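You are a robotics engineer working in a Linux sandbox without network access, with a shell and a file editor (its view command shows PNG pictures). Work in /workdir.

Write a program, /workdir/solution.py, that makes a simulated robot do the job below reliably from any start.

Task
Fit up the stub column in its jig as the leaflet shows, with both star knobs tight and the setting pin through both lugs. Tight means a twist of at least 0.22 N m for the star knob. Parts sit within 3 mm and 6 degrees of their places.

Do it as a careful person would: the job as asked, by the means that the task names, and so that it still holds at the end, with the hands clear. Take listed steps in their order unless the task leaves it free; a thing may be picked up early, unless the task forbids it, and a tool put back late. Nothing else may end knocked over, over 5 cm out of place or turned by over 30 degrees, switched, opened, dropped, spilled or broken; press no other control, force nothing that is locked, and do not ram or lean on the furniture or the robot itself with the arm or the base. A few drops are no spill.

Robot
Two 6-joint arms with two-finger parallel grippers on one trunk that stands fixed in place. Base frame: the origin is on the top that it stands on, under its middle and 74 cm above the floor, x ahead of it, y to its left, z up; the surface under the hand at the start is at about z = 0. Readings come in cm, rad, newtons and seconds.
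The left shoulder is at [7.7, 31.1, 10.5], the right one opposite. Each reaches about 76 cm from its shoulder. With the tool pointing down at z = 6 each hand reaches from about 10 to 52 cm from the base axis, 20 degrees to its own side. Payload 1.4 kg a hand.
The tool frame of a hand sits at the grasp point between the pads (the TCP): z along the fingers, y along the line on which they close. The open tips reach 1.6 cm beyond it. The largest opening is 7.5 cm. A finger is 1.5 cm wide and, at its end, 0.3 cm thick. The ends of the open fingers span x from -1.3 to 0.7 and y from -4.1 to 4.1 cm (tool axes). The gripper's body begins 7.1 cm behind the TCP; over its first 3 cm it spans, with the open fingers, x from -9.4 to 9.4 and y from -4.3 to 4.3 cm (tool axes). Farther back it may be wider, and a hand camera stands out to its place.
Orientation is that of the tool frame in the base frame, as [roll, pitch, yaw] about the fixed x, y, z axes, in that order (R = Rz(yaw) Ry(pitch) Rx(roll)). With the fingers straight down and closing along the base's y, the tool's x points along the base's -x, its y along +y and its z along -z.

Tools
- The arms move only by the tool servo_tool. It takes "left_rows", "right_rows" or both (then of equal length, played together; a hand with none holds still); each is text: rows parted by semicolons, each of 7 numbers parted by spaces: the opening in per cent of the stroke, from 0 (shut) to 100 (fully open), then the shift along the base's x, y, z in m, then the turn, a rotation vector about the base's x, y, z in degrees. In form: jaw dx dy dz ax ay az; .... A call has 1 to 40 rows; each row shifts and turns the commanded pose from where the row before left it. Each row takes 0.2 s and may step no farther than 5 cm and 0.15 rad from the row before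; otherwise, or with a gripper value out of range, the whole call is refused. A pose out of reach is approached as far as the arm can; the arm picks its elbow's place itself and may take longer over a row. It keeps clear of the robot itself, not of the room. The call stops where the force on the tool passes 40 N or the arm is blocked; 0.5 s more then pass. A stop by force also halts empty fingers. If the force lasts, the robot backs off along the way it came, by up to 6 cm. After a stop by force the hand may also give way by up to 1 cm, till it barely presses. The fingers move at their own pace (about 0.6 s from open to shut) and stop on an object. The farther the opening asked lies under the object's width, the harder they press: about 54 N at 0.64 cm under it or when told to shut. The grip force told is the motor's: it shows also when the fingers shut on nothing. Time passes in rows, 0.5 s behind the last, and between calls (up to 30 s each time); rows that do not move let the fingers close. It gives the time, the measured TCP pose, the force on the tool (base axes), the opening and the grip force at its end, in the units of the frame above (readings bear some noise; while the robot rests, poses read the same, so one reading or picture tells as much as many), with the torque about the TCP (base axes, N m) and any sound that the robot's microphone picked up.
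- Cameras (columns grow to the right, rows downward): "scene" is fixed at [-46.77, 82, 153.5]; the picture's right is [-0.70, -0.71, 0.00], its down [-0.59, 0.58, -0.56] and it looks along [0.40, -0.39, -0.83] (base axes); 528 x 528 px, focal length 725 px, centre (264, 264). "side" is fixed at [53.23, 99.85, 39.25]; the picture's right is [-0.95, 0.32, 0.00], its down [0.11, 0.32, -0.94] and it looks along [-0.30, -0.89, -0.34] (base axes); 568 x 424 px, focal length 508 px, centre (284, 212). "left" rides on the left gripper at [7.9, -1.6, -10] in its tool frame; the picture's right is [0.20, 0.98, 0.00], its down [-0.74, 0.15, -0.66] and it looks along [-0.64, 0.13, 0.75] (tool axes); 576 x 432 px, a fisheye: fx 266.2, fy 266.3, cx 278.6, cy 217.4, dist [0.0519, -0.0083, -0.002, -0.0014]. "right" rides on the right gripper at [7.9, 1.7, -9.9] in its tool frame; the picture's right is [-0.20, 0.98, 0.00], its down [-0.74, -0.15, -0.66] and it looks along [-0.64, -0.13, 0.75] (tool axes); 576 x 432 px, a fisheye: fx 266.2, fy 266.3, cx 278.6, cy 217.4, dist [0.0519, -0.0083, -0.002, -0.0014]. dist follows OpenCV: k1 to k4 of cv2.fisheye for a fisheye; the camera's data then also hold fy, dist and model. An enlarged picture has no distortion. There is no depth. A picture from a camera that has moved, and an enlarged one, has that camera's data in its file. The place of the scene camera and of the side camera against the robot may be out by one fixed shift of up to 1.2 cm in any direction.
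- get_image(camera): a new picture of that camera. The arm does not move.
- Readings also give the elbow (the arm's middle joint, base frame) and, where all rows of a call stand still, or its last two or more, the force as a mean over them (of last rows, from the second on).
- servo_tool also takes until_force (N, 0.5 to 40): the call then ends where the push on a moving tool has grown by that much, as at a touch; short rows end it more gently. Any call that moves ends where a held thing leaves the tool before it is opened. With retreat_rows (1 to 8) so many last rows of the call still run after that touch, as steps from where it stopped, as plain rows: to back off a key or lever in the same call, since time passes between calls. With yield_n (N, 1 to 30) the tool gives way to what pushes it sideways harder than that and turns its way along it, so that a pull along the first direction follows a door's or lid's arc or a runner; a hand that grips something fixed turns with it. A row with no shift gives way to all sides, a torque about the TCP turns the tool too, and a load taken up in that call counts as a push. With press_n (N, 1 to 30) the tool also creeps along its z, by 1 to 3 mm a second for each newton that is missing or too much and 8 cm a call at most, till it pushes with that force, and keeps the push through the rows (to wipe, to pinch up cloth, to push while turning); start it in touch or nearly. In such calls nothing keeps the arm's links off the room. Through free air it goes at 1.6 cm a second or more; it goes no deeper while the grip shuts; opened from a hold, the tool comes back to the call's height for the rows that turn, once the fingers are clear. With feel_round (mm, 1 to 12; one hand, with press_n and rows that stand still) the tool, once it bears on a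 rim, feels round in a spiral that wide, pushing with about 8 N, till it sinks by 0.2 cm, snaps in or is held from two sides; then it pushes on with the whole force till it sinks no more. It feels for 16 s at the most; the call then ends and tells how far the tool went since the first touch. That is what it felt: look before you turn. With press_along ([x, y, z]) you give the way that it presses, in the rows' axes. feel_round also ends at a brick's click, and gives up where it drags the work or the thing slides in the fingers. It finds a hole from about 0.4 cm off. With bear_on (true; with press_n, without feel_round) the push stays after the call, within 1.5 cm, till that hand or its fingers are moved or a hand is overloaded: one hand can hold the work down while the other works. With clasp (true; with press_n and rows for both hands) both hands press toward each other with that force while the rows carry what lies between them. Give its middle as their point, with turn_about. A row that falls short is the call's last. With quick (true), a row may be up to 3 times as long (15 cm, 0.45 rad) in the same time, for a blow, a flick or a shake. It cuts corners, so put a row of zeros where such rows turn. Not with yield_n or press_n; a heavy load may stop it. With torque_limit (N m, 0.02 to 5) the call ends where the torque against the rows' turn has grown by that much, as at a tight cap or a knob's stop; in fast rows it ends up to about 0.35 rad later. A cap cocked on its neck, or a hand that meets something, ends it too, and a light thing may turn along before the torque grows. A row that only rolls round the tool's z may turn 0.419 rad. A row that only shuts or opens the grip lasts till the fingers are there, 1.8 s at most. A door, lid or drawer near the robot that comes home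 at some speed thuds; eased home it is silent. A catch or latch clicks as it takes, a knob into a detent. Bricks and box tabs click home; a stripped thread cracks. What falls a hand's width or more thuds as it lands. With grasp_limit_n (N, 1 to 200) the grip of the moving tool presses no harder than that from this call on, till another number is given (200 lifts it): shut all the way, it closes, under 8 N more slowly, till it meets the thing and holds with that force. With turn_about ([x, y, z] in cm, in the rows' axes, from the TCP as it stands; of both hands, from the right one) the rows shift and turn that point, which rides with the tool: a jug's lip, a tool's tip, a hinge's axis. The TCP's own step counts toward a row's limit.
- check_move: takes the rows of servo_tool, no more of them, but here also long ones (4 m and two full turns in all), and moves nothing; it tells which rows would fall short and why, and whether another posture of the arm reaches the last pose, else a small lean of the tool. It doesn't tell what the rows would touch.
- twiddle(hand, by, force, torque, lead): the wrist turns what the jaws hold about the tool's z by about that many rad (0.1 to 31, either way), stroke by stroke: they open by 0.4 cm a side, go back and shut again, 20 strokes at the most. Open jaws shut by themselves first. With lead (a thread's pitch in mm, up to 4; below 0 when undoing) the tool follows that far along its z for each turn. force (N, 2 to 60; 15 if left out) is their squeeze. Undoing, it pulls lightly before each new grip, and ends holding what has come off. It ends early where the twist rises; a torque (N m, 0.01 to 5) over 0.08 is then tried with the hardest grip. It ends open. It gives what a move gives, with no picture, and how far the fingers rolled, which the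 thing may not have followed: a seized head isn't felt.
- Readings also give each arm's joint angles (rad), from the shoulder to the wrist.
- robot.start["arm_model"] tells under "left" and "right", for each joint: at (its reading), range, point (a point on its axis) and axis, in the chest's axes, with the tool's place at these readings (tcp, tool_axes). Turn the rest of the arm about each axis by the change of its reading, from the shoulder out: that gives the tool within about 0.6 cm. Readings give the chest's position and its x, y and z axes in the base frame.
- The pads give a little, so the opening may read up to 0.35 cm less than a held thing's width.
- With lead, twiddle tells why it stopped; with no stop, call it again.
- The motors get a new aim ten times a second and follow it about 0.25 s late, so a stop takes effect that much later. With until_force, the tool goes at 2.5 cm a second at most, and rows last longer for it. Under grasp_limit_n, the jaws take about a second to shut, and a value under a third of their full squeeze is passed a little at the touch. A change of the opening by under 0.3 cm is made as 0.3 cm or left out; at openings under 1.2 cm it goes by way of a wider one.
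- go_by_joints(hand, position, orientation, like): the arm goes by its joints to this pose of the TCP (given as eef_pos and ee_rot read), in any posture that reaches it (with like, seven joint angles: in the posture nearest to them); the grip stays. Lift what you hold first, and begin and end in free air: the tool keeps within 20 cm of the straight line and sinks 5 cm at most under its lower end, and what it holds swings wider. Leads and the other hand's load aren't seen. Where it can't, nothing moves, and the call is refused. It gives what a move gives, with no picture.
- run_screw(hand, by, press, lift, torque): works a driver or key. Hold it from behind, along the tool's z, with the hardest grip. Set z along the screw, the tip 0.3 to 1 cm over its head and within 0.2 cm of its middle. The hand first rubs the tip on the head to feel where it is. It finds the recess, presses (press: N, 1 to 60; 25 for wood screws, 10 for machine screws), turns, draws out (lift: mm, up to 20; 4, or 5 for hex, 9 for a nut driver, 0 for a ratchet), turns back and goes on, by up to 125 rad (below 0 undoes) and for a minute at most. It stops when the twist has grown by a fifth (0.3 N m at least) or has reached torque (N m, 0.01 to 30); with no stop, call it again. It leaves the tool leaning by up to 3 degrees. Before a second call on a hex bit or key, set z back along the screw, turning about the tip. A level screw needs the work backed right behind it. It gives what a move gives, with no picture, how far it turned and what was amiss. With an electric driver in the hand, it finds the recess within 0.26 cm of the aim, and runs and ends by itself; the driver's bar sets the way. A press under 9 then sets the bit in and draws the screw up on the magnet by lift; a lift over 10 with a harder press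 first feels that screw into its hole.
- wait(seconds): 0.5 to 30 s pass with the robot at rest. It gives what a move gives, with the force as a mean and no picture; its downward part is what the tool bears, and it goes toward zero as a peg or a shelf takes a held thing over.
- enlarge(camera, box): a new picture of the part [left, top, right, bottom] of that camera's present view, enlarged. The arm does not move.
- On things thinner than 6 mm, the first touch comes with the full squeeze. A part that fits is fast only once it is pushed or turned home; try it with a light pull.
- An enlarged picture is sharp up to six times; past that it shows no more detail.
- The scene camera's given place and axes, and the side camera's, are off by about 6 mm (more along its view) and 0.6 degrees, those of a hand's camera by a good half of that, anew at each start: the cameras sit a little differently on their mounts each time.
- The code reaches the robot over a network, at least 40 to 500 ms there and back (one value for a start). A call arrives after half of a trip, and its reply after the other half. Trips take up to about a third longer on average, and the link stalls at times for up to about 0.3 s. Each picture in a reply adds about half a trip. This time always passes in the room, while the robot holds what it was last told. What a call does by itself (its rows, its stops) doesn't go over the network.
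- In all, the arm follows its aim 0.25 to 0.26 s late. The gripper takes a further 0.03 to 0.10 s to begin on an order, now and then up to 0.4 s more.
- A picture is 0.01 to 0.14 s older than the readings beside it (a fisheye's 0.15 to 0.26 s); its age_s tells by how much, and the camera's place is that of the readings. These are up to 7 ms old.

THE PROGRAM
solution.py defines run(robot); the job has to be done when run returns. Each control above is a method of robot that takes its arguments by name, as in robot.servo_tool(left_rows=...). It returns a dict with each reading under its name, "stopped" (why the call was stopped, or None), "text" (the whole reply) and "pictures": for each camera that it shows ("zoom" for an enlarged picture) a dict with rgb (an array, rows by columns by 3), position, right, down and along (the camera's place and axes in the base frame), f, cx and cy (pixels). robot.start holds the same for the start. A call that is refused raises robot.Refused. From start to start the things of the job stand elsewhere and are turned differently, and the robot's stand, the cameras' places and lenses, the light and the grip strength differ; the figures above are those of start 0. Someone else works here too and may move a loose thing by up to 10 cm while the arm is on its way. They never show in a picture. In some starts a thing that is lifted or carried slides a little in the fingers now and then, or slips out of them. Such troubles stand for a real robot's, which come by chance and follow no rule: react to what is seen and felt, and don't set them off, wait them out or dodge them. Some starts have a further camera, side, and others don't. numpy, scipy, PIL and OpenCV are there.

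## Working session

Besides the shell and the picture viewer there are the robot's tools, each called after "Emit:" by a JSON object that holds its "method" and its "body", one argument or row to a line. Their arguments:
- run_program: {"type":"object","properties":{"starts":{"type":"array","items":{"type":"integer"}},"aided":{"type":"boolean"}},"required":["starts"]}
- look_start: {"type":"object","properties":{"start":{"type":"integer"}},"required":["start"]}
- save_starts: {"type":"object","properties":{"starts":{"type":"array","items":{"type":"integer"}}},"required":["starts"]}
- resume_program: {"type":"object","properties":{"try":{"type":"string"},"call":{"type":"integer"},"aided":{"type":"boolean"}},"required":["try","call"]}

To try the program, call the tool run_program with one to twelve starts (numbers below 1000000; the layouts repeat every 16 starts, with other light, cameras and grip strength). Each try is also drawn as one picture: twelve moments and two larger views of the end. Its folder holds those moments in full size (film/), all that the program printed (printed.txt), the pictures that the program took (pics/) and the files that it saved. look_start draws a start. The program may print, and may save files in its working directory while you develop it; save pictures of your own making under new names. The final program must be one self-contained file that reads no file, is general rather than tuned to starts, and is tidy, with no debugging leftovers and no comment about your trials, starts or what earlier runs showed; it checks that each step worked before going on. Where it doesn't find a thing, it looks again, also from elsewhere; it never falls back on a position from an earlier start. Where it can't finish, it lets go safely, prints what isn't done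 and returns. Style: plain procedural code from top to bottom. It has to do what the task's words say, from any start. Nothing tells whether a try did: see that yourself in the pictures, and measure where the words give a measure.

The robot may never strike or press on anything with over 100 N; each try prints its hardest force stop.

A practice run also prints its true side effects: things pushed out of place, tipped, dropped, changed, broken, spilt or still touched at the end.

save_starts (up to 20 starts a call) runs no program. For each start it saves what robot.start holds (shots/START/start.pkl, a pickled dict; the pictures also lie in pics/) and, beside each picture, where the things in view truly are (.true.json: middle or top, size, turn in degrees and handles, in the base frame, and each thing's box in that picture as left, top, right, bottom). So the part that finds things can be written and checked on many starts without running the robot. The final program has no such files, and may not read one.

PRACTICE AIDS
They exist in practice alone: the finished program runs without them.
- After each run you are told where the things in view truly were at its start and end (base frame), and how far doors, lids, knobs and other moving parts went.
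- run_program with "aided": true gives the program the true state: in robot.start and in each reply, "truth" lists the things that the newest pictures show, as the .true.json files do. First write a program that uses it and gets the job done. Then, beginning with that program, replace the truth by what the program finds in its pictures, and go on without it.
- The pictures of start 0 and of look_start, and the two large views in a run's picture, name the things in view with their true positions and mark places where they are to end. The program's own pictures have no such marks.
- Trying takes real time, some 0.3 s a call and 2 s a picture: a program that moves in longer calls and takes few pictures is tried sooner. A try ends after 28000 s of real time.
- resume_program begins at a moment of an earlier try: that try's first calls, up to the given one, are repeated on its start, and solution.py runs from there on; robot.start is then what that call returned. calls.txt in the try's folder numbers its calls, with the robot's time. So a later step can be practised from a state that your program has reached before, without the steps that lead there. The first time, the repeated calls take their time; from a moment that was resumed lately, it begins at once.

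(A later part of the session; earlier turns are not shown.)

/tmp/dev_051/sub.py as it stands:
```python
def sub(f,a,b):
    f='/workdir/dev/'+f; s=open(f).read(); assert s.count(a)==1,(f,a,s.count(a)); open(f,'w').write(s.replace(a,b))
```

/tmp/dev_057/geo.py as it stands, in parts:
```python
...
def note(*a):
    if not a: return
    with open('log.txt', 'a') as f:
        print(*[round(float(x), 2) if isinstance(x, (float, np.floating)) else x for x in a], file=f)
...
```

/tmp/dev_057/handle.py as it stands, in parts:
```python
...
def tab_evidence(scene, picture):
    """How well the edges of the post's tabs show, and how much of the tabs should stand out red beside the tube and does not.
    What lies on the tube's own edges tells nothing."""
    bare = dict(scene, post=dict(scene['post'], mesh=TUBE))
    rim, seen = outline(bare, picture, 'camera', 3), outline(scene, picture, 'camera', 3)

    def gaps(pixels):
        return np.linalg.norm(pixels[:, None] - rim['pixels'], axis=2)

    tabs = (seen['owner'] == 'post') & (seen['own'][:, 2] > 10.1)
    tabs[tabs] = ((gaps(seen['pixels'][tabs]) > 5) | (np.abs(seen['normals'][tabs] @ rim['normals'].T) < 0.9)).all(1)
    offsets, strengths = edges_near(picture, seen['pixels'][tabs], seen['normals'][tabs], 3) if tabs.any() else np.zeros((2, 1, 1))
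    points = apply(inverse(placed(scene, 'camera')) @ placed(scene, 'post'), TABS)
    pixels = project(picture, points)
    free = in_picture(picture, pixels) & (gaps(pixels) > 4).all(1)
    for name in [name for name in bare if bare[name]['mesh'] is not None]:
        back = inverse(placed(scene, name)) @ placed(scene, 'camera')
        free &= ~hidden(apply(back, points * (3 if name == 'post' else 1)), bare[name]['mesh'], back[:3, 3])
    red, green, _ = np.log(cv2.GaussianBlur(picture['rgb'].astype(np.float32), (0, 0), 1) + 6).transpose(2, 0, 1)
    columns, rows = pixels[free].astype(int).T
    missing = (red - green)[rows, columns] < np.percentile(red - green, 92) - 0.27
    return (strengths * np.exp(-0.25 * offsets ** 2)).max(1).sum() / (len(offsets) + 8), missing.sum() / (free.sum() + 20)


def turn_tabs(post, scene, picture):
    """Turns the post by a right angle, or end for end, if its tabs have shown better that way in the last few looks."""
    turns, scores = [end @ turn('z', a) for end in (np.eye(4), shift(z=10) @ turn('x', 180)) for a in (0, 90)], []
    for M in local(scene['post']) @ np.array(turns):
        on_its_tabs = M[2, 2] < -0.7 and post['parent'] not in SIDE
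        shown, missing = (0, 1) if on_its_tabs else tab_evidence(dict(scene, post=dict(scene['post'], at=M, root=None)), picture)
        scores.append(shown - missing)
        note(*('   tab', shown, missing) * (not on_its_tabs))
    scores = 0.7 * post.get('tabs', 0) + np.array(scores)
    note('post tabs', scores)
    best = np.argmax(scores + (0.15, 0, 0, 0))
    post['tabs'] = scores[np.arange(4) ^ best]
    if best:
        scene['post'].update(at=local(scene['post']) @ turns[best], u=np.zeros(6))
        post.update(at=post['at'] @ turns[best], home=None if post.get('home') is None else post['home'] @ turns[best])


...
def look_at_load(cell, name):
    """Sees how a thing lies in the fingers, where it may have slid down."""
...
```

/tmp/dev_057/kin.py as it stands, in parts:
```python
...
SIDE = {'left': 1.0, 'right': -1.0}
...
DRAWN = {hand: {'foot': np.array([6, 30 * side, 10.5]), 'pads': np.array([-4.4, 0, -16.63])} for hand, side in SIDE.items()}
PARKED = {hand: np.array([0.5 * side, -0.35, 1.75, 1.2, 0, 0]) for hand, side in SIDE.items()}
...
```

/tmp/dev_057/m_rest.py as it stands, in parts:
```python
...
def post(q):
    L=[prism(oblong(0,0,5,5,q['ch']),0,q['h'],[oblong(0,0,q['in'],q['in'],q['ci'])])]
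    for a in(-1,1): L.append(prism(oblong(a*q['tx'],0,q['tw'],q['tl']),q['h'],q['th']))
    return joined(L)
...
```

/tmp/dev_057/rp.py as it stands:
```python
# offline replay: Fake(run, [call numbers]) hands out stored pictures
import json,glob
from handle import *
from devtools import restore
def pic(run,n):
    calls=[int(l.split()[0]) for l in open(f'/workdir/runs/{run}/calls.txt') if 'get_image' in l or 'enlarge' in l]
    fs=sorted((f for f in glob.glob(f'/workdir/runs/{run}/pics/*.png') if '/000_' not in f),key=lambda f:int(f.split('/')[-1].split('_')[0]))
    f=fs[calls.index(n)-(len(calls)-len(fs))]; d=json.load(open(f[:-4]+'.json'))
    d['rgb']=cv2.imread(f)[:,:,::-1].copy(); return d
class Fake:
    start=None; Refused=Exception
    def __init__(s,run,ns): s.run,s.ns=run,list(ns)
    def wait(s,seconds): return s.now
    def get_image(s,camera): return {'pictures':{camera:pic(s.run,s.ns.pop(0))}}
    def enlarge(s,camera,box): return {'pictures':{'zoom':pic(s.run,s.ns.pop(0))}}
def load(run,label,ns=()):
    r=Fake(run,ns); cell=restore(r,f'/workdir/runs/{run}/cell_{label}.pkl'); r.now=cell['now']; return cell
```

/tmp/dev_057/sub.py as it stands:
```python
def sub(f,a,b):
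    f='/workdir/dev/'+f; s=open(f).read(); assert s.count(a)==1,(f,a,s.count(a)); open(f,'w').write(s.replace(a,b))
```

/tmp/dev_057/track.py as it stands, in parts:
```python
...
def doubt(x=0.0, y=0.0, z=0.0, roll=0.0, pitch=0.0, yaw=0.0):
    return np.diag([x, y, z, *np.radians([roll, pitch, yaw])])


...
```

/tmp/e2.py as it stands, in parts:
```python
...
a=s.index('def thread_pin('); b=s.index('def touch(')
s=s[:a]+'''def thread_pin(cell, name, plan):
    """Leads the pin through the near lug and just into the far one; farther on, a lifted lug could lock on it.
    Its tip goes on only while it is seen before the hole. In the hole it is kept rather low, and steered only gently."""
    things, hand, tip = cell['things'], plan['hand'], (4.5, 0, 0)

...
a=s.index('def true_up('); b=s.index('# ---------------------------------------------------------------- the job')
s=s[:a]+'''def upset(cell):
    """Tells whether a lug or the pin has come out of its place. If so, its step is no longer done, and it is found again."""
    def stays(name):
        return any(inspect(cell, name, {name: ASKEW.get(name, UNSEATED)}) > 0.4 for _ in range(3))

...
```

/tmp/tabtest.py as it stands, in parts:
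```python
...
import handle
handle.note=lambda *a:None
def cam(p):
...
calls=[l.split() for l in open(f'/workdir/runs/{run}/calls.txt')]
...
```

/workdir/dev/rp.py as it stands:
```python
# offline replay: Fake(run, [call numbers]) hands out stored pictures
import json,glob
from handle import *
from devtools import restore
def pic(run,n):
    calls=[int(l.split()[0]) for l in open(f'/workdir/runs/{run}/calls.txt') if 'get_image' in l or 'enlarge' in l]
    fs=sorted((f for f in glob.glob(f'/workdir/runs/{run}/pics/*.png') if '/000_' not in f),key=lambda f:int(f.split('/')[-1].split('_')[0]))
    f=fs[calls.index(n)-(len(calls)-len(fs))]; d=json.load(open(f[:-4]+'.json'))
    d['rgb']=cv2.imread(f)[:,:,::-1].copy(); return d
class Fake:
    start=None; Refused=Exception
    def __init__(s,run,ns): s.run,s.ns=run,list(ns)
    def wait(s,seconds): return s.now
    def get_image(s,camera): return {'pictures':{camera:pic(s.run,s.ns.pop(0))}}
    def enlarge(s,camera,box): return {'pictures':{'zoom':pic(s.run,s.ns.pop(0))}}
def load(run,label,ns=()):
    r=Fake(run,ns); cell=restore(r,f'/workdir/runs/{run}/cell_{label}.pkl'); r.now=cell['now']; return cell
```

View /tmp/a.png

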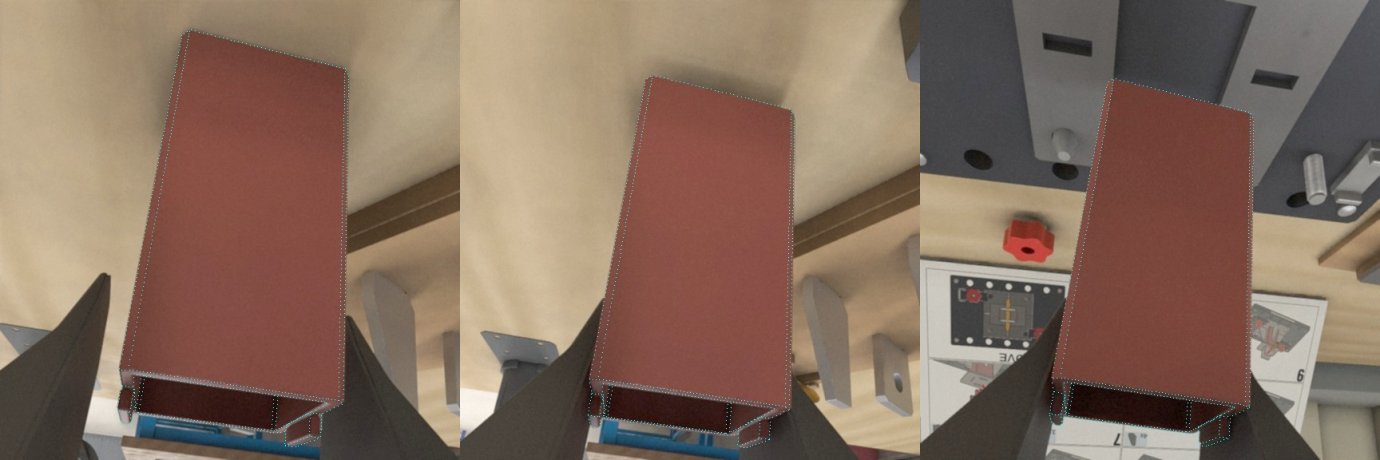

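```bash
cd /workdir/dev; python - <<'E'
from sub import sub
sub('handle.py',"""    \"\"\"How well the edges of the post's tabs show, and how much of the tabs should stand out red beside the tube and does not.
""","""    \"\"\"How well the edges of the post's tabs show, and how much of the bench's wood shows where they should stand out beside the tube.
""")
sub('handle.py',"""    red, green, _ = np.log(cv2.GaussianBlur(picture['rgb'].astype(np.float32), (0, 0), 1) + 6).transpose(2, 0, 1)
    columns, rows = pixels[free].astype(int).T
    missing = (red - green)[rows, columns] < np.percentile(red - green, 92) - 0.27
""","""    hues = -np.diff(np.log(cv2.GaussianBlur(picture['rgb'].astype(np.float32), (0, 0), 1) + 6), axis=2)
    columns, rows = pixels[free].astype(int).T
    red, yellow = (hues[rows, columns] - np.median(hues[hues[..., 0] >= np.percentile(hues[..., 0], 85)], 0)).T
    note('   hues', np.percentile(red,(10,50,90)) if len(red) else '', np.percentile(yellow,(10,50,90)) if len(red) else '')
    missing = (red < -0.27) & (yellow > 0.08)
""")
sub('handle.py',"""    \"\"\"Turns the post by a right angle, or end for end, if its tabs have shown better that way in the last few looks.\"\"\"
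""","""    \"\"\"Turns the post by a right angle, or end for end, if its tabs have shown better that way in the last few looks.
    Once it has left the bench, this is only done while there is doubt.\"\"\"
    so_far = post.get('tabs', np.zeros(4))
    if post['parent'] and so_far[0] > so_far[1:].max() + 0.8:
        return
""")
sub('handle.py',"scores = 0.7 * post.get('tabs', 0) + np.array(scores)","scores = 0.7 * so_far + scores")
E
sed -i 's/^handle.note=lambda \*a:None/handle.note=lambda *a:print(*a) if a and a[0]=="   hues" and len(a[1]) and z in (409,418) else None; np.set_printoptions(precision=2,suppress=True)/' /tmp/tabtest.py; python /tmp/tabtest.py 2>&1 | head -16
cat > /tmp/tab2.py <<'E'
import sys; sys.path.insert(0,'/workdir/dev')
import os; os.chdir('/tmp')
from rp import *
import handle
np.set_printoptions(precision=2,suppress=True)
handle.snap=lambda *a:0
handle.note=lambda *a:print(*a) if a and a[0] in ("   hues",'   tab') else None
for s in (450,460,454,457):
    run=f'055_start{s}'; cell=load(run,'carriedpost'); n=cell['calls']
    z=[int(l.split()[0]) for l in open(f'/workdir/runs/{run}/calls.txt') if 'enlarge' in l and int(l.split()[0])<=n][-1]
    cell=load(run,'carriedpost',(z-1,z)); cell['things']['post'].pop('tabs'); print(s)
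    look_at_load(cell,'post')
E
python /tmp/tab2.py 2>&1 | tail -40
```

```text
   hues [-0.49 -0.49 -0.48] [0.15 0.15 0.16]
   hues [-0.62 -0.55 -0.49] [-0.06  0.04  0.14]
   hues [-0.18 -0.05 -0.03] [0.02 0.06 0.13]
   hues [-0.46 -0.46 -0.45] [0.2  0.21 0.22]
409 0.61 [(0.0, 0.17), (0.03, 0.08), (0.21, 0.03), (0.01, 0.58)]
413 0.56 [(0.03, 0.26), (0.06, 0.58), (0.0, 0.0), (0.03, 0.26)]
   hues [-0.52 -0.51 -0.5 ] [0.11 0.13 0.15]
   hues [-0.53 -0.52 -0.52] [0.1  0.11 0.11]
418 0.55 [(0.02, 0.26), (0.06, 0.58), (0.0, 0.0), (0.08, 0.0)]
429 0.67 [(0.02, 0.17), (0.01, 0.58), (0.15, 0.0), (0.01, 0.58)]
433 0.54 [(0.01, 0.26), (0.06, 0.58), (0.0, 0.0), (0.01, 0.26)]
438 0.44 [(0.03, 0.26), (0.04, 0.58), (0.0, 0.0), (0.04, 0.0)]
444 0.5 [(0.01, 0.51), (0.05, 0.52), (0.0, 0.0), (0.0, 0.0)]
448 0.47 [(0.03, 0.51), (0.06, 0.56), (0.0, 0.0), (0.0, 0.0)]
456 0.44 [(0.0, 0.51), (0.1, 0.58), (0.0, 0.0), (0.0, 0.0)]
464 0.0 [(0.0, 0.0), (0.0, 0.0), (0.0, 0.0), (0.0, 0.0)]
450
   hues [-0.56 -0.35 -0.12] [-0.09 -0.06 -0.02]
   tab 0.2723112335440149 0.0
   hues [-0.72 -0.67 -0.67] [-0.18 -0.14 -0.14]
   tab 0.10892868296387855 0.0
   hues  
   tab 0.0 0.0
   hues [-0.71 -0.7  -0.68] [-0.25 -0.24 -0.23]
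   tab 0.05786249622024798 0.0
460
   hues [-0.19 -0.14 -0.09] [-0.05 -0.03 -0.02]
   tab 0.39619204411060926 0.0
   hues [-0.72 -0.71 -0.7 ] [-0.15 -0.14 -0.13]
   tab 0.15045014333148846 0.0
   hues  
   tab 0.0 0.0
   hues [-0.7  -0.68 -0.67] [-0.21 -0.2  -0.19]
   tab 0.007045312380909632 0.0
454
   hues  
   tab 0.0 0.0
   hues [-0.6  -0.59 -0.56] [-0.    0.02  0.06]
   tab 0.2583773318789335 0.020833333333333332
   hues  
   tab 0.09084153644966435 0.0
   hues [-0.66 -0.65 -0.64] [-0.18 -0.15 -0.14]
   tab 0.04393838858493407 0.0
Traceback (most recent call last):
  File "/tmp/tab2.py", line 12, in <module>
    look_at_load(cell,'post')
    ~~~~~~~~~~~~^^^^^^^^^^^^^
  File "/workdir/dev/handle.py", line 214, in look_at_load
    raise Trouble(f'the {name} lies otherwise than it seemed')
arm.Trouble: the post lies otherwise than it seemed
```

```bash
cd /workdir/dev; python - <<'E'
from sub import sub
sub('handle.py',"missing = (red < -0.27) & (yellow > 0.08)","missing = red - np.maximum(yellow, 0) < -0.53")
sub('handle.py',"and how much of the bench's wood shows where they should stand out beside the tube.","and how much of the tabs should stand out red beside the tube and does not.")
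sub('handle.py',"""    note('   hues', np.percentile(red,(10,50,90)) if len(red) else '', np.percentile(yellow,(10,50,90)) if len(red) else '')
""","")
E
python /tmp/tabtest.py 2>&1 | head -9; sed -i 's/for s in (450,460,454,457)/for s in (450,460,454,457,456,451,459)/; s/handle.note=lambda \*a:print(\*a) if/handle.note=lambda *a:print(np.array(a[1:]),end=" ") if/' /tmp/tab2.py; python /tmp/tab2.py 2>&1 | tail -12
```

```text
409 0.61 [(0.0, 0.17), (0.03, 0.58), (0.21, 0.0), (0.01, 0.58)]
413 0.56 [(0.03, 0.26), (0.06, 0.58), (0.0, 0.0), (0.03, 0.26)]
418 0.55 [(0.02, 0.26), (0.06, 0.58), (0.0, 0.0), (0.08, 0.0)]
429 0.67 [(0.02, 0.17), (0.01, 0.58), (0.15, 0.0), (0.01, 0.58)]
433 0.54 [(0.01, 0.26), (0.06, 0.58), (0.0, 0.0), (0.01, 0.26)]
438 0.44 [(0.03, 0.26), (0.04, 0.58), (0.0, 0.0), (0.04, 0.0)]
444 0.5 [(0.01, 0.51), (0.05, 0.58), (0.0, 0.0), (0.0, 0.0)]
448 0.47 [(0.03, 0.51), (0.06, 0.58), (0.0, 0.0), (0.0, 0.0)]
456 0.44 [(0.0, 0.51), (0.1, 0.58), (0.0, 0.0), (0.0, 0.0)]
450
[0.27 0.13] [0.11 0.58] [0. 0.] [0.06 0.51] 460
[0.4 0. ] [0.15 0.58] [0. 0.] [0.01 0.26] 454
[0. 0.] [0.26 0.58] [0.09 0.  ] [0.04 0.58] 457
[0.56 0.  ] [0.06 0.73] [0.04 0.51] [0. 0.] 456
[0.64 0.  ] [0.11 0.43] [0.09 0.51] [0. 0.] 451
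[0.7 0. ] [0.13 0.22] [0.03 0.26] [0. 0.] 459
[0.72 0.  ] [0.08 0.12] [0.   0.26] [0. 0.] 
```

```bash
cd /workdir; python dev/build.py; python -c "import ast;ast.parse(open('final.py').read())"; python -m pyflakes final.py 2>/dev/null | head; grep -n "def tab_evidence" -A46 final.py; cp final.py solution.py; cp final.py dev/final_057.py; rm -rf /tmp/dev_057; cp -r dev /tmp/dev_057; md5sum solution.py
```

```text
[] 2650 lines; longest 181
1551:def tab_evidence(scene, picture):
1552-    """How well the edges of the post's tabs show, and how much of the tabs should stand out red beside the tube and does not.
1553-    What lies on the tube's own edges tells nothing."""
1554-    bare = dict(scene, post=dict(scene['post'], mesh=TUBE))
1555-    rim, seen = outline(bare, picture, 'camera', 3), outline(scene, picture, 'camera', 3)
1556-
1557-    def gaps(pixels):
1558-        return np.linalg.norm(pixels[:, None] - rim['pixels'], axis=2)
1559-
1560-    tabs = (seen['owner'] == 'post') & (seen['own'][:, 2] > 10.1)
1561-    tabs[tabs] = ((gaps(seen['pixels'][tabs]) > 5) | (np.abs(seen['normals'][tabs] @ rim['normals'].T) < 0.9)).all(1)
1562-    offsets, strengths = edges_near(picture, seen['pixels'][tabs], seen['normals'][tabs], 3) if tabs.any() else np.zeros((2, 1, 1))
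1563-    points = apply(inverse(placed(scene, 'camera')) @ placed(scene, 'post'), TABS)
1564-    pixels = project(picture, points)
1565-    free = in_picture(picture, pixels) & (gaps(pixels) > 4).all(1)
1566-    for name in [name for name in bare if bare[name]['mesh'] is not None]:
1567-        back = inverse(placed(scene, name)) @ placed(scene, 'camera')
1568-        free &= ~hidden(apply(back, points * (3 if name == 'post' else 1)), bare[name]['mesh'], back[:3, 3])
1569-    hues = -np.diff(np.log(cv2.GaussianBlur(picture['rgb'].astype(np.float32), (0, 0), 1) + 6), axis=2)
1570-    columns, rows = pixels[free].astype(int).T
1571-    red, yellow = (hues[rows, columns] - np.median(hues[hues[..., 0] >= np.percentile(hues[..., 0], 85)], 0)).T
1572-    missing = red - np.maximum(yellow, 0) < -0.53
1573-    return (strengths * np.exp(-0.25 * offsets ** 2)).max(1).sum() / (len(offsets) + 8), missing.sum() / (free.sum() + 20)
1574-
1575-
1576-def turn_tabs(post, scene, picture):
1577-    """Turns the post by a right angle, or end for end, if its tabs have shown better that way in the last few looks.
1578-    Once it has left the bench, this is only done while there is doubt."""
1579-    so_far = post.get('tabs', np.zeros(4))
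1580-    if post['parent'] and so_far[0] > so_far[1:].max() + 0.8:
1581-        return
1582-    turns, scores = [end @ turn('z', a) for end in (np.eye(4), shift(z=10) @ turn('x', 180)) for a in (0, 90)], []
1583-    for M in local(scene['post']) @ np.array(turns):
1584-        on_its_tabs = M[2, 2] < -0.7 and post['parent'] not in SIDE
1585-        shown, missing = (0, 1) if on_its_tabs else tab_evidence(dict(scene, post=dict(scene['post'], at=M, root=None)), picture)
1586-        scores.append(shown - missing)
1587-    scores = 0.7 * so_far + scores
1588-    best = np.argmax(scores + (0.15, 0, 0, 0))
1589-    post['tabs'] = scores[np.arange(4) ^ best]
1590-    if best:
1591-        scene['post'].update(at=local(scene['post']) @ turns[best], u=np.zeros(6))
1592-        post.update(at=post['at'] @ turns[best], home=None if post.get('home') is None else post['home'] @ turns[best])
1593-
1594-
1595-def merit(n):
1596-    return n['matched'] - 0.4 * n['expected']
1597-
7e586f1ab813b13c4ddd014c9a98e824  solution.py
```

Emit:
{"method": "run_program", "body": {
  "starts": [520,521,522,523,524,525,530,531]
}}

```text
start 520: the program ran to its end; ended at 2502 s after 1532 calls; force stops 0; side effects: none; picture: runs/057_start520/film.png
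truly, at the start (base frame, cm): sole plate middle [33.1, 40.3, 2.3], turned -93.0 degrees; slotted head plate middle [46.1, 39.6, 2.3], turned -93.0 degrees; square post middle [13.9, 47.8, 5.3], turned -38.0 degrees; stiffener gusset middle [25.3, -6.2, 4.7], turned 165.0 degrees; stiffener gusset middle [24.0, -11.0, 4.7], turned 165.0 degrees; stiffener gusset middle [22.7, -15.8, 4.7], turned 165.0 degrees; stiffener gusset middle [21.4, -20.7, 4.7], turned 165.0 degrees; fork lug middle [33.4, -8.3, 3.9], turned 165.0 degrees; fork lug middle [32.1, -13.2, 3.9], turned 165.0 degrees; setting pin middle [30.1, -20.9, 3.4], turned -105.0 degrees; clamp strap middle [22.8, 62.2, 0.5], turned -65.0 degrees; clamp strap middle [44.5, 55.7, 0.5], turned 30.0 degrees; star knob middle [47.3, 5.1, 1.2], turned -92.0 degrees; star knob middle [55.1, -23.4, 1.2], turned -156.0 degrees; plate rest middle [38.4, 40.0, 1.0], turned -93.0 degrees; gusset holder middle [27.4, -14.5, 1.6], turned -105.0 degrees
truly, at the end (base frame, cm): sole plate middle [32.0, 15.0, 2.3], turned 180.0 degrees; slotted head plate middle [32.0, 15.0, 12.3], turned 90.0 degrees; square post middle [32.0, 15.0, 7.3], turned -90.0 degrees; stiffener gusset middle [36.5, 15.0, 5.3], turned 0.0 degrees; stiffener gusset middle [32.0, 19.4, 5.3], turned 90.0 degrees; stiffener gusset middle [27.5, 15.0, 5.3], turned -180.0 degrees; stiffener gusset middle [32.0, 10.6, 5.3], turned -90.0 degrees; fork lug middle [30.4, 15.0, 14.5], turned -90.0 degrees; fork lug middle [33.6, 15.0, 14.5], turned -90.0 degrees; setting pin middle [32.1, 15.0, 15.1], turned -91.0 degrees; clamp strap middle [27.6, 6.0, 3.1], turned 90.0 degrees; clamp strap middle [36.6, 24.0, 3.1], turned -90.0 degrees; star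 knob middle [36.5, 24.0, 4.8], turned -21.0 degrees; star knob middle [27.5, 6.0, 4.8], turned -18.0 degrees; plate rest middle [38.4, 40.0, 1.0], turned -93.0 degrees; gusset holder middle [27.4, -14.5, 1.6], turned -105.0 degrees
The column is fitted up, with both knobs tight and the pin through both lugs.

start 521: the program ran to its end; ended at 2952 s after 1625 calls; force stops 0; side effects: none; picture: runs/057_start521/film.png
truly, at the start (base frame, cm): sole plate middle [33.4, 41.2, 2.3], turned -82.0 degrees; slotted head plate middle [46.2, 43.1, 2.3], turned -82.0 degrees; square post middle [40.4, 64.0, 5.3], turned -56.0 degrees; stiffener gusset middle [24.9, -6.9, 4.7], turned 164.0 degrees; stiffener gusset middle [23.5, -11.7, 4.7], turned 164.0 degrees; stiffener gusset middle [22.2, -16.5, 4.7], turned 164.0 degrees; stiffener gusset middle [20.8, -21.3, 4.7], turned 164.0 degrees; fork lug middle [33.0, -9.1, 3.9], turned 164.0 degrees; fork lug middle [31.7, -14.0, 3.9], turned 164.0 degrees; setting pin middle [29.5, -21.7, 3.4], turned -106.0 degrees; clamp strap middle [30.2, 60.3, 0.5], turned 87.0 degrees; clamp strap middle [10.6, 50.4, 0.5], turned -157.0 degrees; star knob middle [17.5, 2.8, 1.2], turned 118.0 degrees; star knob middle [51.1, -18.7, 1.2], turned -126.0 degrees; plate rest middle [38.6, 42.0, 1.0], turned -82.0 degrees; gusset holder middle [26.9, -15.2, 1.6], turned -106.0 degrees
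truly, at the end (base frame, cm): sole plate middle [32.0, 15.0, 2.3], turned 180.0 degrees; slotted head plate middle [31.9, 15.0, 12.3], turned 89.0 degrees; square post middle [32.0, 15.0, 7.3], turned -91.0 degrees; stiffener gusset middle [36.4, 15.0, 5.3], turned 0.0 degrees; stiffener gusset middle [32.0, 19.5, 5.3], turned 91.0 degrees; stiffener gusset middle [27.5, 15.0, 5.3], turned -179.0 degrees; stiffener gusset middle [32.0, 10.5, 5.3], turned -90.0 degrees; fork lug middle [30.3, 15.0, 14.5], turned -91.0 degrees; fork lug middle [33.5, 15.0, 14.5], turned -91.0 degrees; setting pin middle [32.0, 15.0, 15.1], turned -91.0 degrees; clamp strap middle [27.6, 6.0, 3.1], turned -90.0 degrees; clamp strap middle [36.5, 23.9, 3.1], turned 90.0 degrees; star knob middle [27.5, 6.0, 4.8], turned 157.0 degrees; star knob middle [36.5, 24.0, 4.8], turned -20.0 degrees; plate rest middle [38.6, 42.0, 1.0], turned -82.0 degrees; gusset holder middle [26.9, -15.2, 1.6], turned -106.0 degrees
The column is fitted up, with both knobs tight and the pin through both lugs.

start 522: the program ran to its end; ended at 2834 s after 1676 calls; force stops 0; side effects: none; picture: runs/057_start522/film.png
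truly, at the start (base frame, cm): sole plate middle [24.3, 35.6, 2.3], turned -113.0 degrees; slotted head plate middle [36.3, 30.6, 2.3], turned -113.0 degrees; square post middle [48.4, 29.5, 5.3], turned 12.0 degrees; stiffener gusset middle [27.9, -18.6, 4.7], turned -150.0 degrees; stiffener gusset middle [30.5, -23.0, 4.7], turned -150.0 degrees; stiffener gusset middle [33.0, -27.3, 4.7], turned -150.0 degrees; stiffener gusset middle [35.5, -31.6, 4.7], turned -150.0 degrees; fork lug middle [35.2, -14.4, 3.9], turned -150.0 degrees; fork lug middle [37.8, -18.7, 3.9], turned -150.0 degrees; setting pin middle [41.8, -25.6, 3.4], turned -60.0 degrees; clamp strap middle [28.5, 54.2, 0.5], turned -100.0 degrees; clamp strap middle [42.1, 58.8, 0.5], turned -51.0 degrees; star knob middle [9.7, 4.2, 1.2], turned 174.0 degrees; star knob middle [16.9, -26.1, 1.2], turned 119.0 degrees; gusset holder middle [35.3, -23.0, 1.6], turned -60.0 degrees; plate rest middle [29.1, 33.6, 1.0], turned -113.0 degrees
truly, at the end (base frame, cm): sole plate middle [32.0, 5.0, 2.3], turned 90.0 degrees; slotted head plate middle [32.0, 5.0, 12.3], turned 90.0 degrees; square post middle [32.0, 5.0, 7.3], turned -90.0 degrees; stiffener gusset middle [27.5, 5.0, 5.3], turned 180.0 degrees; stiffener gusset middle [36.4, 5.0, 5.3], turned 1.0 degrees; stiffener gusset middle [32.0, 9.5, 5.3], turned 90.0 degrees; stiffener gusset middle [32.0, 0.6, 5.3], turned -90.0 degrees; fork lug middle [33.6, 5.0, 14.5], turned -90.0 degrees; fork lug middle [30.4, 5.1, 14.5], turned -90.0 degrees; setting pin middle [32.1, 5.1, 15.1], turned -91.0 degrees; clamp strap middle [27.5, -3.9, 3.1], turned 90.0 degrees; clamp strap middle [36.6, 14.1, 3.1], turned 90.0 degrees; star knob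 middle [36.5, 14.0, 4.8], turned 152.0 degrees; star knob middle [27.5, -4.0, 4.8], turned -85.0 degrees; plate rest middle [29.1, 33.6, 1.0], turned -113.0 degrees; gusset holder middle [35.3, -23.0, 1.6], turned -60.0 degrees
The column is fitted up, with both knobs tight and the pin through both lugs.

start 523: the program ran to its end; ended at 3206 s after 1760 calls; force stops 1, the hardest at 40 N; side effects: none; picture: runs/057_start523/film.png
truly, at the start (base frame, cm): sole plate middle [30.9, 50.3, 2.3], turned -88.0 degrees; slotted head plate middle [43.9, 50.7, 2.3], turned -88.0 degrees; square post middle [57.5, 59.2, 5.3], turned 50.0 degrees; stiffener gusset middle [13.8, -2.1, 4.7], turned -144.0 degrees; stiffener gusset middle [16.8, -6.1, 4.7], turned -144.0 degrees; stiffener gusset middle [19.7, -10.2, 4.7], turned -144.0 degrees; stiffener gusset middle [22.7, -14.2, 4.7], turned -144.0 degrees; fork lug middle [20.7, 2.9, 3.9], turned -144.0 degrees; fork lug middle [23.6, -1.2, 3.9], turned -144.0 degrees; setting pin middle [28.3, -7.6, 3.4], turned -54.0 degrees; clamp strap middle [9.3, 58.4, 0.5], turned 9.0 degrees; clamp strap middle [12.2, 49.7, 0.5], turned 79.0 degrees; star knob middle [48.3, 19.5, 1.2], turned -158.0 degrees; star knob middle [40.1, -9.2, 1.2], turned 56.0 degrees; plate rest middle [36.1, 50.4, 1.0], turned -88.0 degrees; stub column leaflet middle [63.7, 21.8, 13.3], turned -88.0 degrees
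truly, at the end (base frame, cm): sole plate middle [32.0, 25.0, 2.3], turned 180.0 degrees; slotted head plate middle [32.0, 24.9, 12.3], turned 90.0 degrees; square post middle [32.0, 24.9, 7.3], turned -90.0 degrees; stiffener gusset middle [36.5, 25.0, 5.3], turned 1.0 degrees; stiffener gusset middle [32.0, 29.5, 5.3], turned 91.0 degrees; stiffener gusset middle [32.0, 20.5, 5.3], turned -89.0 degrees; stiffener gusset middle [27.5, 25.0, 5.3], turned -179.0 degrees; fork lug middle [30.4, 24.9, 14.5], turned -90.0 degrees; fork lug middle [33.6, 24.9, 14.5], turned -91.0 degrees; setting pin middle [32.0, 24.9, 15.1], turned 90.0 degrees; clamp strap middle [36.5, 34.0, 3.1], turned 90.0 degrees; clamp strap middle [27.5, 16.0, 3.1], turned -90.0 degrees; star knob middle [36.5, 34.0, 4.8], turned -22.0 degrees; star knob middle [27.5, 16.0, 4.8], turned 42.0 degrees; plate rest middle [36.1, 50.5, 1.0], turned -88.0 degrees; stub column leaflet middle [63.7, 21.8, 13.3], turned -88.0 degrees
The column is fitted up, with both knobs tight and the pin through both lugs.

start 524: the program ran to its end; ended at 3061 s after 1744 calls; force stops 0; side effects: none; picture: runs/057_start524/film.png
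truly, at the start (base frame, cm): sole plate middle [31.5, 20.2, 2.3], turned -85.0 degrees; slotted head plate middle [44.5, 21.5, 2.3], turned -85.0 degrees; square post middle [38.4, 43.7, 5.3], turned -4.0 degrees; stiffener gusset middle [24.9, -23.9, 4.7], turned -180.0 degrees; stiffener gusset middle [24.9, -28.9, 4.7], turned -180.0 degrees; stiffener gusset middle [24.9, -33.9, 4.7], turned -180.0 degrees; stiffener gusset middle [25.0, -38.9, 4.7], turned -180.0 degrees; fork lug middle [33.4, -23.9, 3.9], turned -180.0 degrees; fork lug middle [33.4, -28.9, 3.9], turned -180.0 degrees; setting pin middle [33.4, -36.9, 3.4], turned -90.0 degrees; clamp strap middle [15.5, 18.7, 0.5], turned 129.0 degrees; clamp strap middle [23.0, 45.9, 0.5], turned 76.0 degrees; star knob middle [14.9, -3.4, 1.2], turned -141.0 degrees; star knob middle [42.0, -52.0, 1.2], turned 39.0 degrees; plate rest middle [36.7, 20.7, 1.0], turned -85.0 degrees; gusset holder middle [29.1, -31.4, 1.6], turned -90.0 degrees
truly, at the end (base frame, cm): sole plate middle [32.0, -5.0, 2.3], turned -90.0 degrees; slotted head plate middle [32.0, -5.0, 12.3], turned -90.0 degrees; square post middle [32.0, -5.0, 7.3], turned -90.0 degrees; stiffener gusset middle [32.1, -0.5, 5.3], turned 90.0 degrees; stiffener gusset middle [36.5, -5.0, 5.3], turned -1.0 degrees; stiffener gusset middle [27.5, -5.0, 5.3], turned 180.0 degrees; stiffener gusset middle [32.1, -9.5, 5.3], turned -90.0 degrees; fork lug middle [30.4, -5.0, 14.5], turned -90.0 degrees; fork lug middle [33.6, -5.0, 14.5], turned -91.0 degrees; setting pin middle [32.1, -5.0, 15.1], turned -90.0 degrees; clamp strap middle [36.6, 4.0, 3.1], turned 90.0 degrees; clamp strap middle [27.5, -14.0, 3.1], turned -90.0 degrees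; star knob middle [36.5, 4.0, 4.8], turned -18.0 degrees; star knob middle [27.5, -14.0, 4.8], turned 99.0 degrees; gusset holder middle [29.1, -31.4, 1.6], turned -90.0 degrees; plate rest middle [36.7, 20.7, 1.0], turned -85.0 degrees
The column is fitted up, with both knobs tight and the pin through both lugs.

start 525: the program ran to its end; ended at 3635 s after 2093 calls; force stops 0; side effects: none; picture: runs/057_start525/film.png
truly, at the start (base frame, cm): sole plate middle [51.1, 45.4, 2.3], turned -129.0 degrees; slotted head plate middle [61.2, 37.2, 2.3], turned -129.0 degrees; square post middle [82.3, 39.7, 5.3], turned 68.0 degrees; stiffener gusset middle [26.7, 2.9, 4.7], turned 144.0 degrees; stiffener gusset middle [23.7, -1.2, 4.7], turned 144.0 degrees; stiffener gusset middle [20.7, -5.2, 4.7], turned 144.0 degrees; stiffener gusset middle [17.8, -9.2, 4.7], turned 144.0 degrees; fork lug middle [33.5, -2.1, 3.9], turned 144.0 degrees; fork lug middle [30.5, -6.2, 3.9], turned 144.0 degrees; setting pin middle [25.8, -12.6, 3.4], turned -126.0 degrees; clamp strap middle [68.8, 52.5, 0.5], turned 57.0 degrees; clamp strap middle [46.6, 58.2, 0.5], turned 51.0 degrees; star knob middle [34.0, -25.9, 1.2], turned 91.0 degrees; star knob middle [50.1, 1.4, 1.2], turned 117.0 degrees; plate rest middle [55.2, 42.1, 1.0], turned -129.0 degrees; gusset holder middle [25.6, -5.7, 1.6], turned -126.0 degrees
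truly, at the end (base frame, cm): sole plate middle [40.3, 16.3, 2.3], turned 135.0 degrees; slotted head plate middle [40.4, 16.4, 12.3], turned -135.0 degrees; square post middle [40.3, 16.3, 7.3], turned -135.0 degrees; stiffener gusset middle [43.4, 19.4, 5.3], turned 46.0 degrees; stiffener gusset middle [37.2, 13.1, 5.3], turned -135.0 degrees; stiffener gusset middle [37.2, 19.4, 5.3], turned 135.0 degrees; stiffener gusset middle [43.5, 13.1, 5.3], turned -45.0 degrees; fork lug middle [41.5, 15.3, 14.5], turned -136.0 degrees; fork lug middle [39.3, 17.5, 14.5], turned -135.0 degrees; setting pin middle [40.4, 16.4, 15.1], turned -135.0 degrees; clamp strap middle [49.8, 19.5, 3.1], turned 45.0 degrees; clamp strap middle [30.8, 13.0, 3.1], turned 45.0 degrees; star knob middle [30.8, 13.1, 4.8], turned -126.0 degrees; star knob middle [49.9, 19.4, 4.8], turned -134.0 degrees; plate rest middle [55.2, 42.1, 1.0], turned -129.0 degrees; gusset holder middle [25.6, -5.7, 1.6], turned -126.0 degrees
The column is fitted up, with both knobs tight and the pin through both lugs.

start 530: the program ran to its end; ended at 2897 s after 1600 calls; force stops 0; side effects: none; picture: runs/057_start530/film.png
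truly, at the start (base frame, cm): sole plate middle [32.9, 51.1, 2.3], turned -95.0 degrees; slotted head plate middle [45.8, 49.9, 2.3], turned -95.0 degrees; square post middle [17.6, 60.9, 5.3], turned -122.0 degrees; stiffener gusset middle [29.0, 3.5, 4.7], turned 147.0 degrees; stiffener gusset middle [26.3, -0.7, 4.7], turned 147.0 degrees; stiffener gusset middle [23.6, -4.9, 4.7], turned 147.0 degrees; stiffener gusset middle [20.9, -9.1, 4.7], turned 147.0 degrees; fork lug middle [36.1, -1.0, 3.9], turned 147.0 degrees; fork lug middle [33.4, -5.3, 3.9], turned 147.0 degrees; setting pin middle [29.1, -12.0, 3.4], turned -123.0 degrees; clamp strap middle [45.3, 77.4, 0.5], turned -50.0 degrees; clamp strap middle [8.4, 49.5, 0.5], turned 149.0 degrees; star knob middle [48.6, 16.7, 1.2], turned -28.0 degrees; star knob middle [59.4, -3.8, 1.2], turned 134.0 degrees; plate rest middle [38.1, 50.6, 1.0], turned -95.0 degrees; stub column leaflet middle [65.2, 26.3, 13.3], turned -91.0 degrees
truly, at the end (base frame, cm): sole plate middle [32.0, 25.0, 2.3], turned 180.0 degrees; slotted head plate middle [32.0, 25.0, 12.3], turned 91.0 degrees; square post middle [32.0, 25.0, 7.3], turned 91.0 degrees; stiffener gusset middle [27.6, 25.0, 5.3], turned -180.0 degrees; stiffener gusset middle [32.0, 29.5, 5.3], turned 91.0 degrees; stiffener gusset middle [36.5, 25.0, 5.3], turned 1.0 degrees; stiffener gusset middle [32.0, 20.5, 5.3], turned -90.0 degrees; fork lug middle [30.5, 24.9, 14.5], turned -89.0 degrees; fork lug middle [33.7, 24.9, 14.5], turned -89.0 degrees; setting pin middle [32.1, 24.9, 15.1], turned -90.0 degrees; clamp strap middle [27.6, 16.1, 3.1], turned 90.0 degrees; clamp strap middle [36.5, 33.9, 3.1], turned 90.0 degrees; star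 knob middle [27.5, 16.0, 4.8], turned -137.0 degrees; star knob middle [36.5, 34.0, 4.8], turned -20.0 degrees; plate rest middle [38.1, 50.6, 1.0], turned -95.0 degrees; stub column leaflet middle [65.2, 26.3, 13.3], turned -91.0 degrees
The column is fitted up, with both knobs tight and the pin through both lugs.

start 531: the program ran to its end; ended at 2667 s after 1641 calls; force stops 0; side effects: none; picture: runs/057_start531/film.png
truly, at the start (base frame, cm): sole plate middle [34.5, 53.1, 2.3], turned -90.0 degrees; slotted head plate middle [47.5, 53.1, 2.3], turned -90.0 degrees; square post middle [46.9, 72.7, 5.3], turned -36.0 degrees; stiffener gusset middle [15.4, -0.5, 4.7], turned -159.0 degrees; stiffener gusset middle [17.2, -5.2, 4.7], turned -159.0 degrees; stiffener gusset middle [19.0, -9.8, 4.7], turned -159.0 degrees; stiffener gusset middle [20.8, -14.5, 4.7], turned -159.0 degrees; fork lug middle [23.2, 2.6, 3.9], turned -159.0 degrees; fork lug middle [25.0, -2.1, 3.9], turned -159.0 degrees; setting pin middle [27.9, -9.6, 3.4], turned -69.0 degrees; clamp strap middle [48.6, 36.0, 0.5], turned 29.0 degrees; clamp strap middle [21.4, 64.4, 0.5], turned 6.0 degrees; star knob middle [37.5, 7.1, 1.2], turned 161.0 degrees; star knob middle [50.0, 4.8, 1.2], turned 136.0 degrees; stub column leaflet middle [66.1, 28.7, 13.3], turned -91.0 degrees; plate rest middle [39.7, 53.1, 1.0], turned -90.0 degrees
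truly, at the end (base frame, cm): sole plate middle [32.0, 25.0, 2.3], turned 180.0 degrees; slotted head plate middle [32.1, 25.0, 12.3], turned 90.0 degrees; square post middle [32.1, 24.9, 7.3], turned -90.0 degrees; stiffener gusset middle [27.6, 25.0, 5.3], turned 180.0 degrees; stiffener gusset middle [32.0, 29.5, 5.3], turned 91.0 degrees; stiffener gusset middle [36.5, 25.0, 5.3], turned 1.0 degrees; stiffener gusset middle [32.0, 20.5, 5.3], turned -90.0 degrees; fork lug middle [30.5, 25.0, 14.5], turned -90.0 degrees; fork lug middle [33.7, 24.9, 14.5], turned -90.0 degrees; setting pin middle [32.2, 24.9, 15.1], turned 88.0 degrees; clamp strap middle [27.6, 16.0, 3.1], turned -90.0 degrees; clamp strap middle [36.5, 34.0, 3.1], turned 90.0 degrees; star knob middle [36.5, 34.0, 4.8], turned -81.0 degrees; star knob middle [27.5, 16.0, 4.8], turned -154.0 degrees; plate rest middle [39.7, 53.1, 1.0], turned -90.0 degrees; gusset holder middle [22.0, -6.0, 1.6], turned -69.0 degrees
The column is fitted up, with both knobs tight and the pin through both lugs.
```

```bash
cd /workdir; ls runs/057_start523; cat runs/057_start523/printed.txt | tail -3; grep -v "servo_tool$\|wait$\|get_image$\|enlarge$" runs/057_start523/calls.txt | head; for s in 520 521 522 524 525 530 531; do grep -v "servo_tool$\|wait$\|get_image$\|enlarge$" runs/057_start$s/calls.txt | head -3; done
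```

```text
calls.txt
film
film.png
pics
printed.txt
solution.py
The column is fitted up, with both knobs tight and the pin through both lugs.
```

View /workdir/runs/057_start523/film.png

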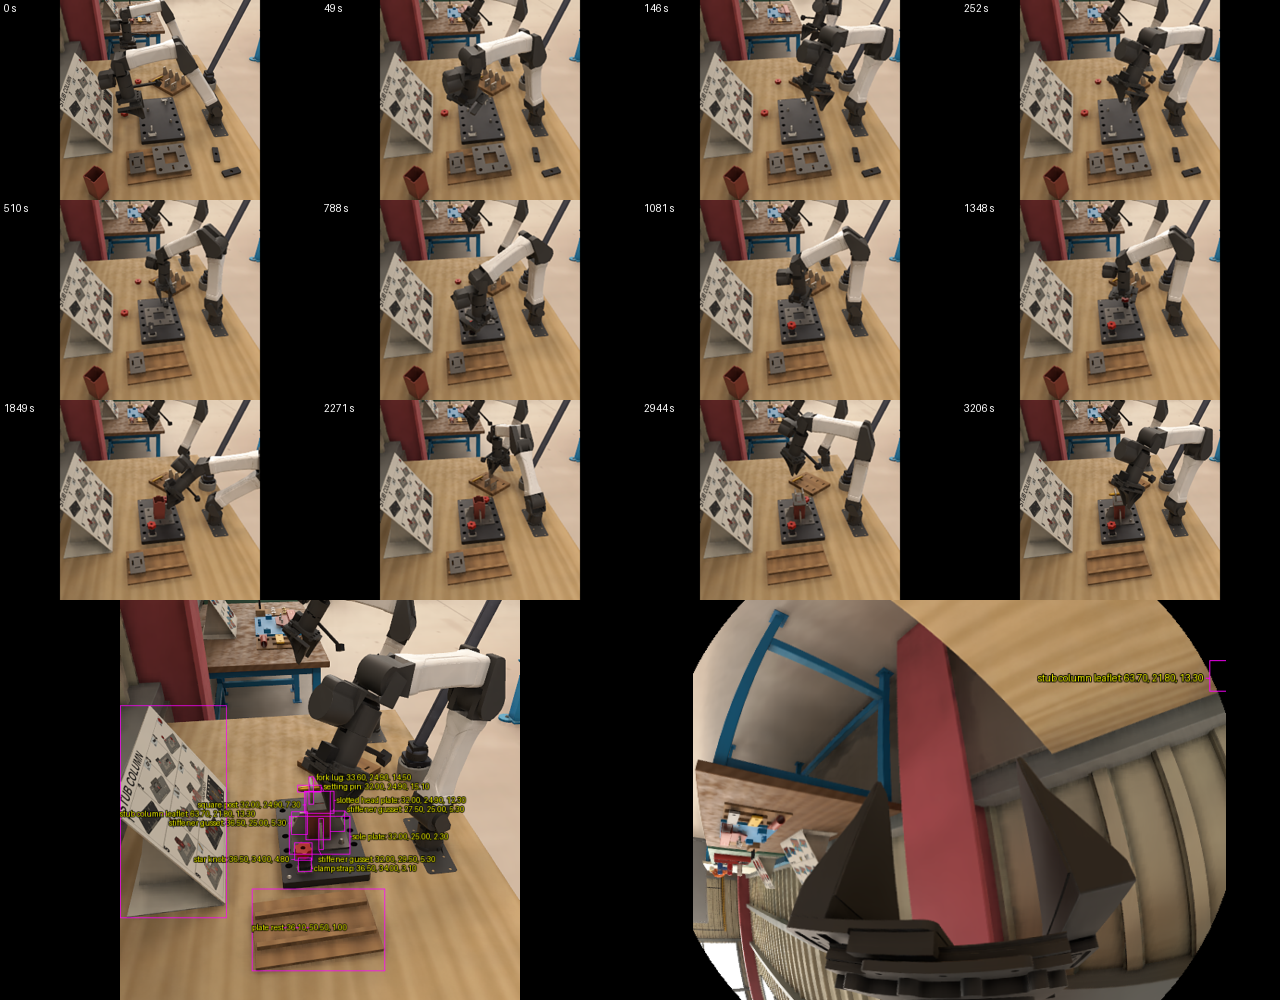

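```bash
cd /workdir; grep -n "^def park" -A16 final.py; ls runs/057_start523/film runs/057_start523/pics | head -24; ls runs/057_start523/pics | wc -l; cat runs/057_start523/pics/$(ls runs/057_start523/pics | grep json | tail -1) | tr -d ' \n' | cut -c1-500; echo; tail -8 runs/057_start523/calls.txt
```

```text
1015:def park(cell, hand):
1016-    if np.abs(joints_now(cell, hand) - PARKED[hand]).max() > 0.2:
1017-        travel(cell, hand, PARKED[hand])
1018-
1019-
1020-# ---------------------------------------------------------------- finding things on the bench
1021-
1022-CELL = 0.4
1023-GROUND = np.stack(np.meshgrid(np.arange(-4, 100, CELL), np.arange(-75, 95, CELL)), -1)
1024-
1025-# What rides on the two trays, in their frames.
1026-LOADS = {'rest': {'sole': shift(0, -5.25, 2), 'head': shift(0, 7.75, 2)},
1027-         'holder': {**{f'gusset {k + 1}': flat(-4.25, 7.5 - 5 * k, 2, 180) for k in range(4)},
1028-                    **{f'lug {k + 1}': shift(4.25, 7.5 - 5 * k, 2) for k in range(2)}, 'pin': shift(4.25, -5.5, 3.43)}}
1029-
1030-# How a thing shows from above: its colour, at which heights, where, and the turn after which it looks the same.
1031-SIGNS = {'jig': ('grey', [2], [oblong(0, 0, 19, 30)], 180),
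runs/057_start523/film:
00_0s.png
01_49s.png
02_146s.png
03_252s.png
04_510s.png
05_788s.png
06_1081s.png
07_1348s.png
08_1849s.png
09_2271s.png
10_2944s.png
11_3206s.png

runs/057_start523/pics:
000_left.json
000_left.png
000_right.json
000_right.png
000_scene.json
000_scene.png
000_side.json
000_side.png
012_left.json
1174
{"position":[19.13,-1.05,22.61],"right":[0.7617,-0.6438,0.0725],"down":[-0.4802,-0.4859,0.7303],"along":[-0.4349,-0.5912,-0.6792],"f":2108.1,"cx":191.6,"cy":979.3,"age_s":0.199}

1753 3191.0 s wait
1754 3191.3 s get_image
1755 3193.4 s wait
1756 3193.7 s get_image
1757 3194.4 s enlarge
1758 3198.7 s servo_tool
1759 3202.4 s servo_tool
1760 3205.8 s servo_tool
```

```bash
cd /workdir; python - <<'E'
import sys; sys.path.insert(0,'dev')
from handle import *
print(PARKED)
for h in SIDE: print(h, frames(DRAWN[h],PARKED[h])[-1][:3,3].round(1) if 'frames' in globals() else '')
E
grep -n "^def .*(arm, q" dev/kin.py dev/arm.py
python - <<'E'
import json,glob,numpy as np
fs=sorted((f for f in glob.glob('/workdir/runs/057_start523/pics/*.json') if '/000_' not in f and 'zoom' not in f),key=lambda f:int(f.split('/')[-1].split('_')[0]))
calls=[l.split() for l in open('/workdir/runs/057_start523/calls.txt') if 'get_image' in l]
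last=None
for f,c in zip(fs,calls):
    p=np.array(json.load(open(f))['position'])
    if float(c[1])>1380 and (last is None or np.linalg.norm(p-last)>9): print(c[0],c[1],f.split('/')[-1][:-5],p.round(0).astype(int),end=' | ')
    last=p
E
```

```text
{'left': array([ 0.5 , -0.35,  1.75,  1.2 ,  0.  ,  0.  ]), 'right': array([-0.5 , -0.35,  1.75,  1.2 ,  0.  ,  0.  ])}
left 
right 
dev/kin.py:24:def links(arm, q):
dev/kin.py:35:def jacobian(arm, q):
dev/arm.py:124:def leeway(arm, q):
673 1465.7 732_left [48 60 28] | 681 1479.6 740_left [48 47 17] | 717 1535.8 777_left [34 29 14] | 769 1614.9 830_left [30 35 22] | 814 1697.2 876_right [ 16 -17  23] | 841 1739.7 903_right [10 16 18] | 880 1804.7 943_left [-4 16 13] | 906 1842.7 969_left [13 23 15] | 932 1890.8 996_left [19 -1 23] | 962 1946.0 1026_left [27 24 25] | 1076 2116.1 1142_left [18 30 22] | 1086 2135.8 1152_left [17  3 23] | 1116 2183.6 1183_left [29 30 23] | 1152 2238.5 1219_left [35 41 23] | 1162 2256.7 1229_left [24 -5 20] | 1187 2296.1 1255_left [35 27 24] | 1220 2345.2 1288_left [16 21 19] | 1230 2364.4 1298_left [45 45 18] | 1260 2414.1 1329_left [29 33 25] | 1297 2475.2 1366_right [12 -8 10] | 1324 2514.8 1393_right [32 11 20] | 1441 2712.6 1512_left [24  8 21] | 1465 2748.2 1536_left [44 29 16] | 1492 2797.3 1564_right [46  4  8] | 1523 2845.6 1595_right [29 11 19] | 1568 2921.9 1640_left [14 23 30] | 1586 2952.4 1659_left [40  2 10] | 1615 2999.9 1688_left [ 6 24 20] | 1694 3101.9 1768_right [28  8 30] | 1702 3112.9 1776_right [23 10 18] | 1752 3189.5 1826_right [29  7 28] | 
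```

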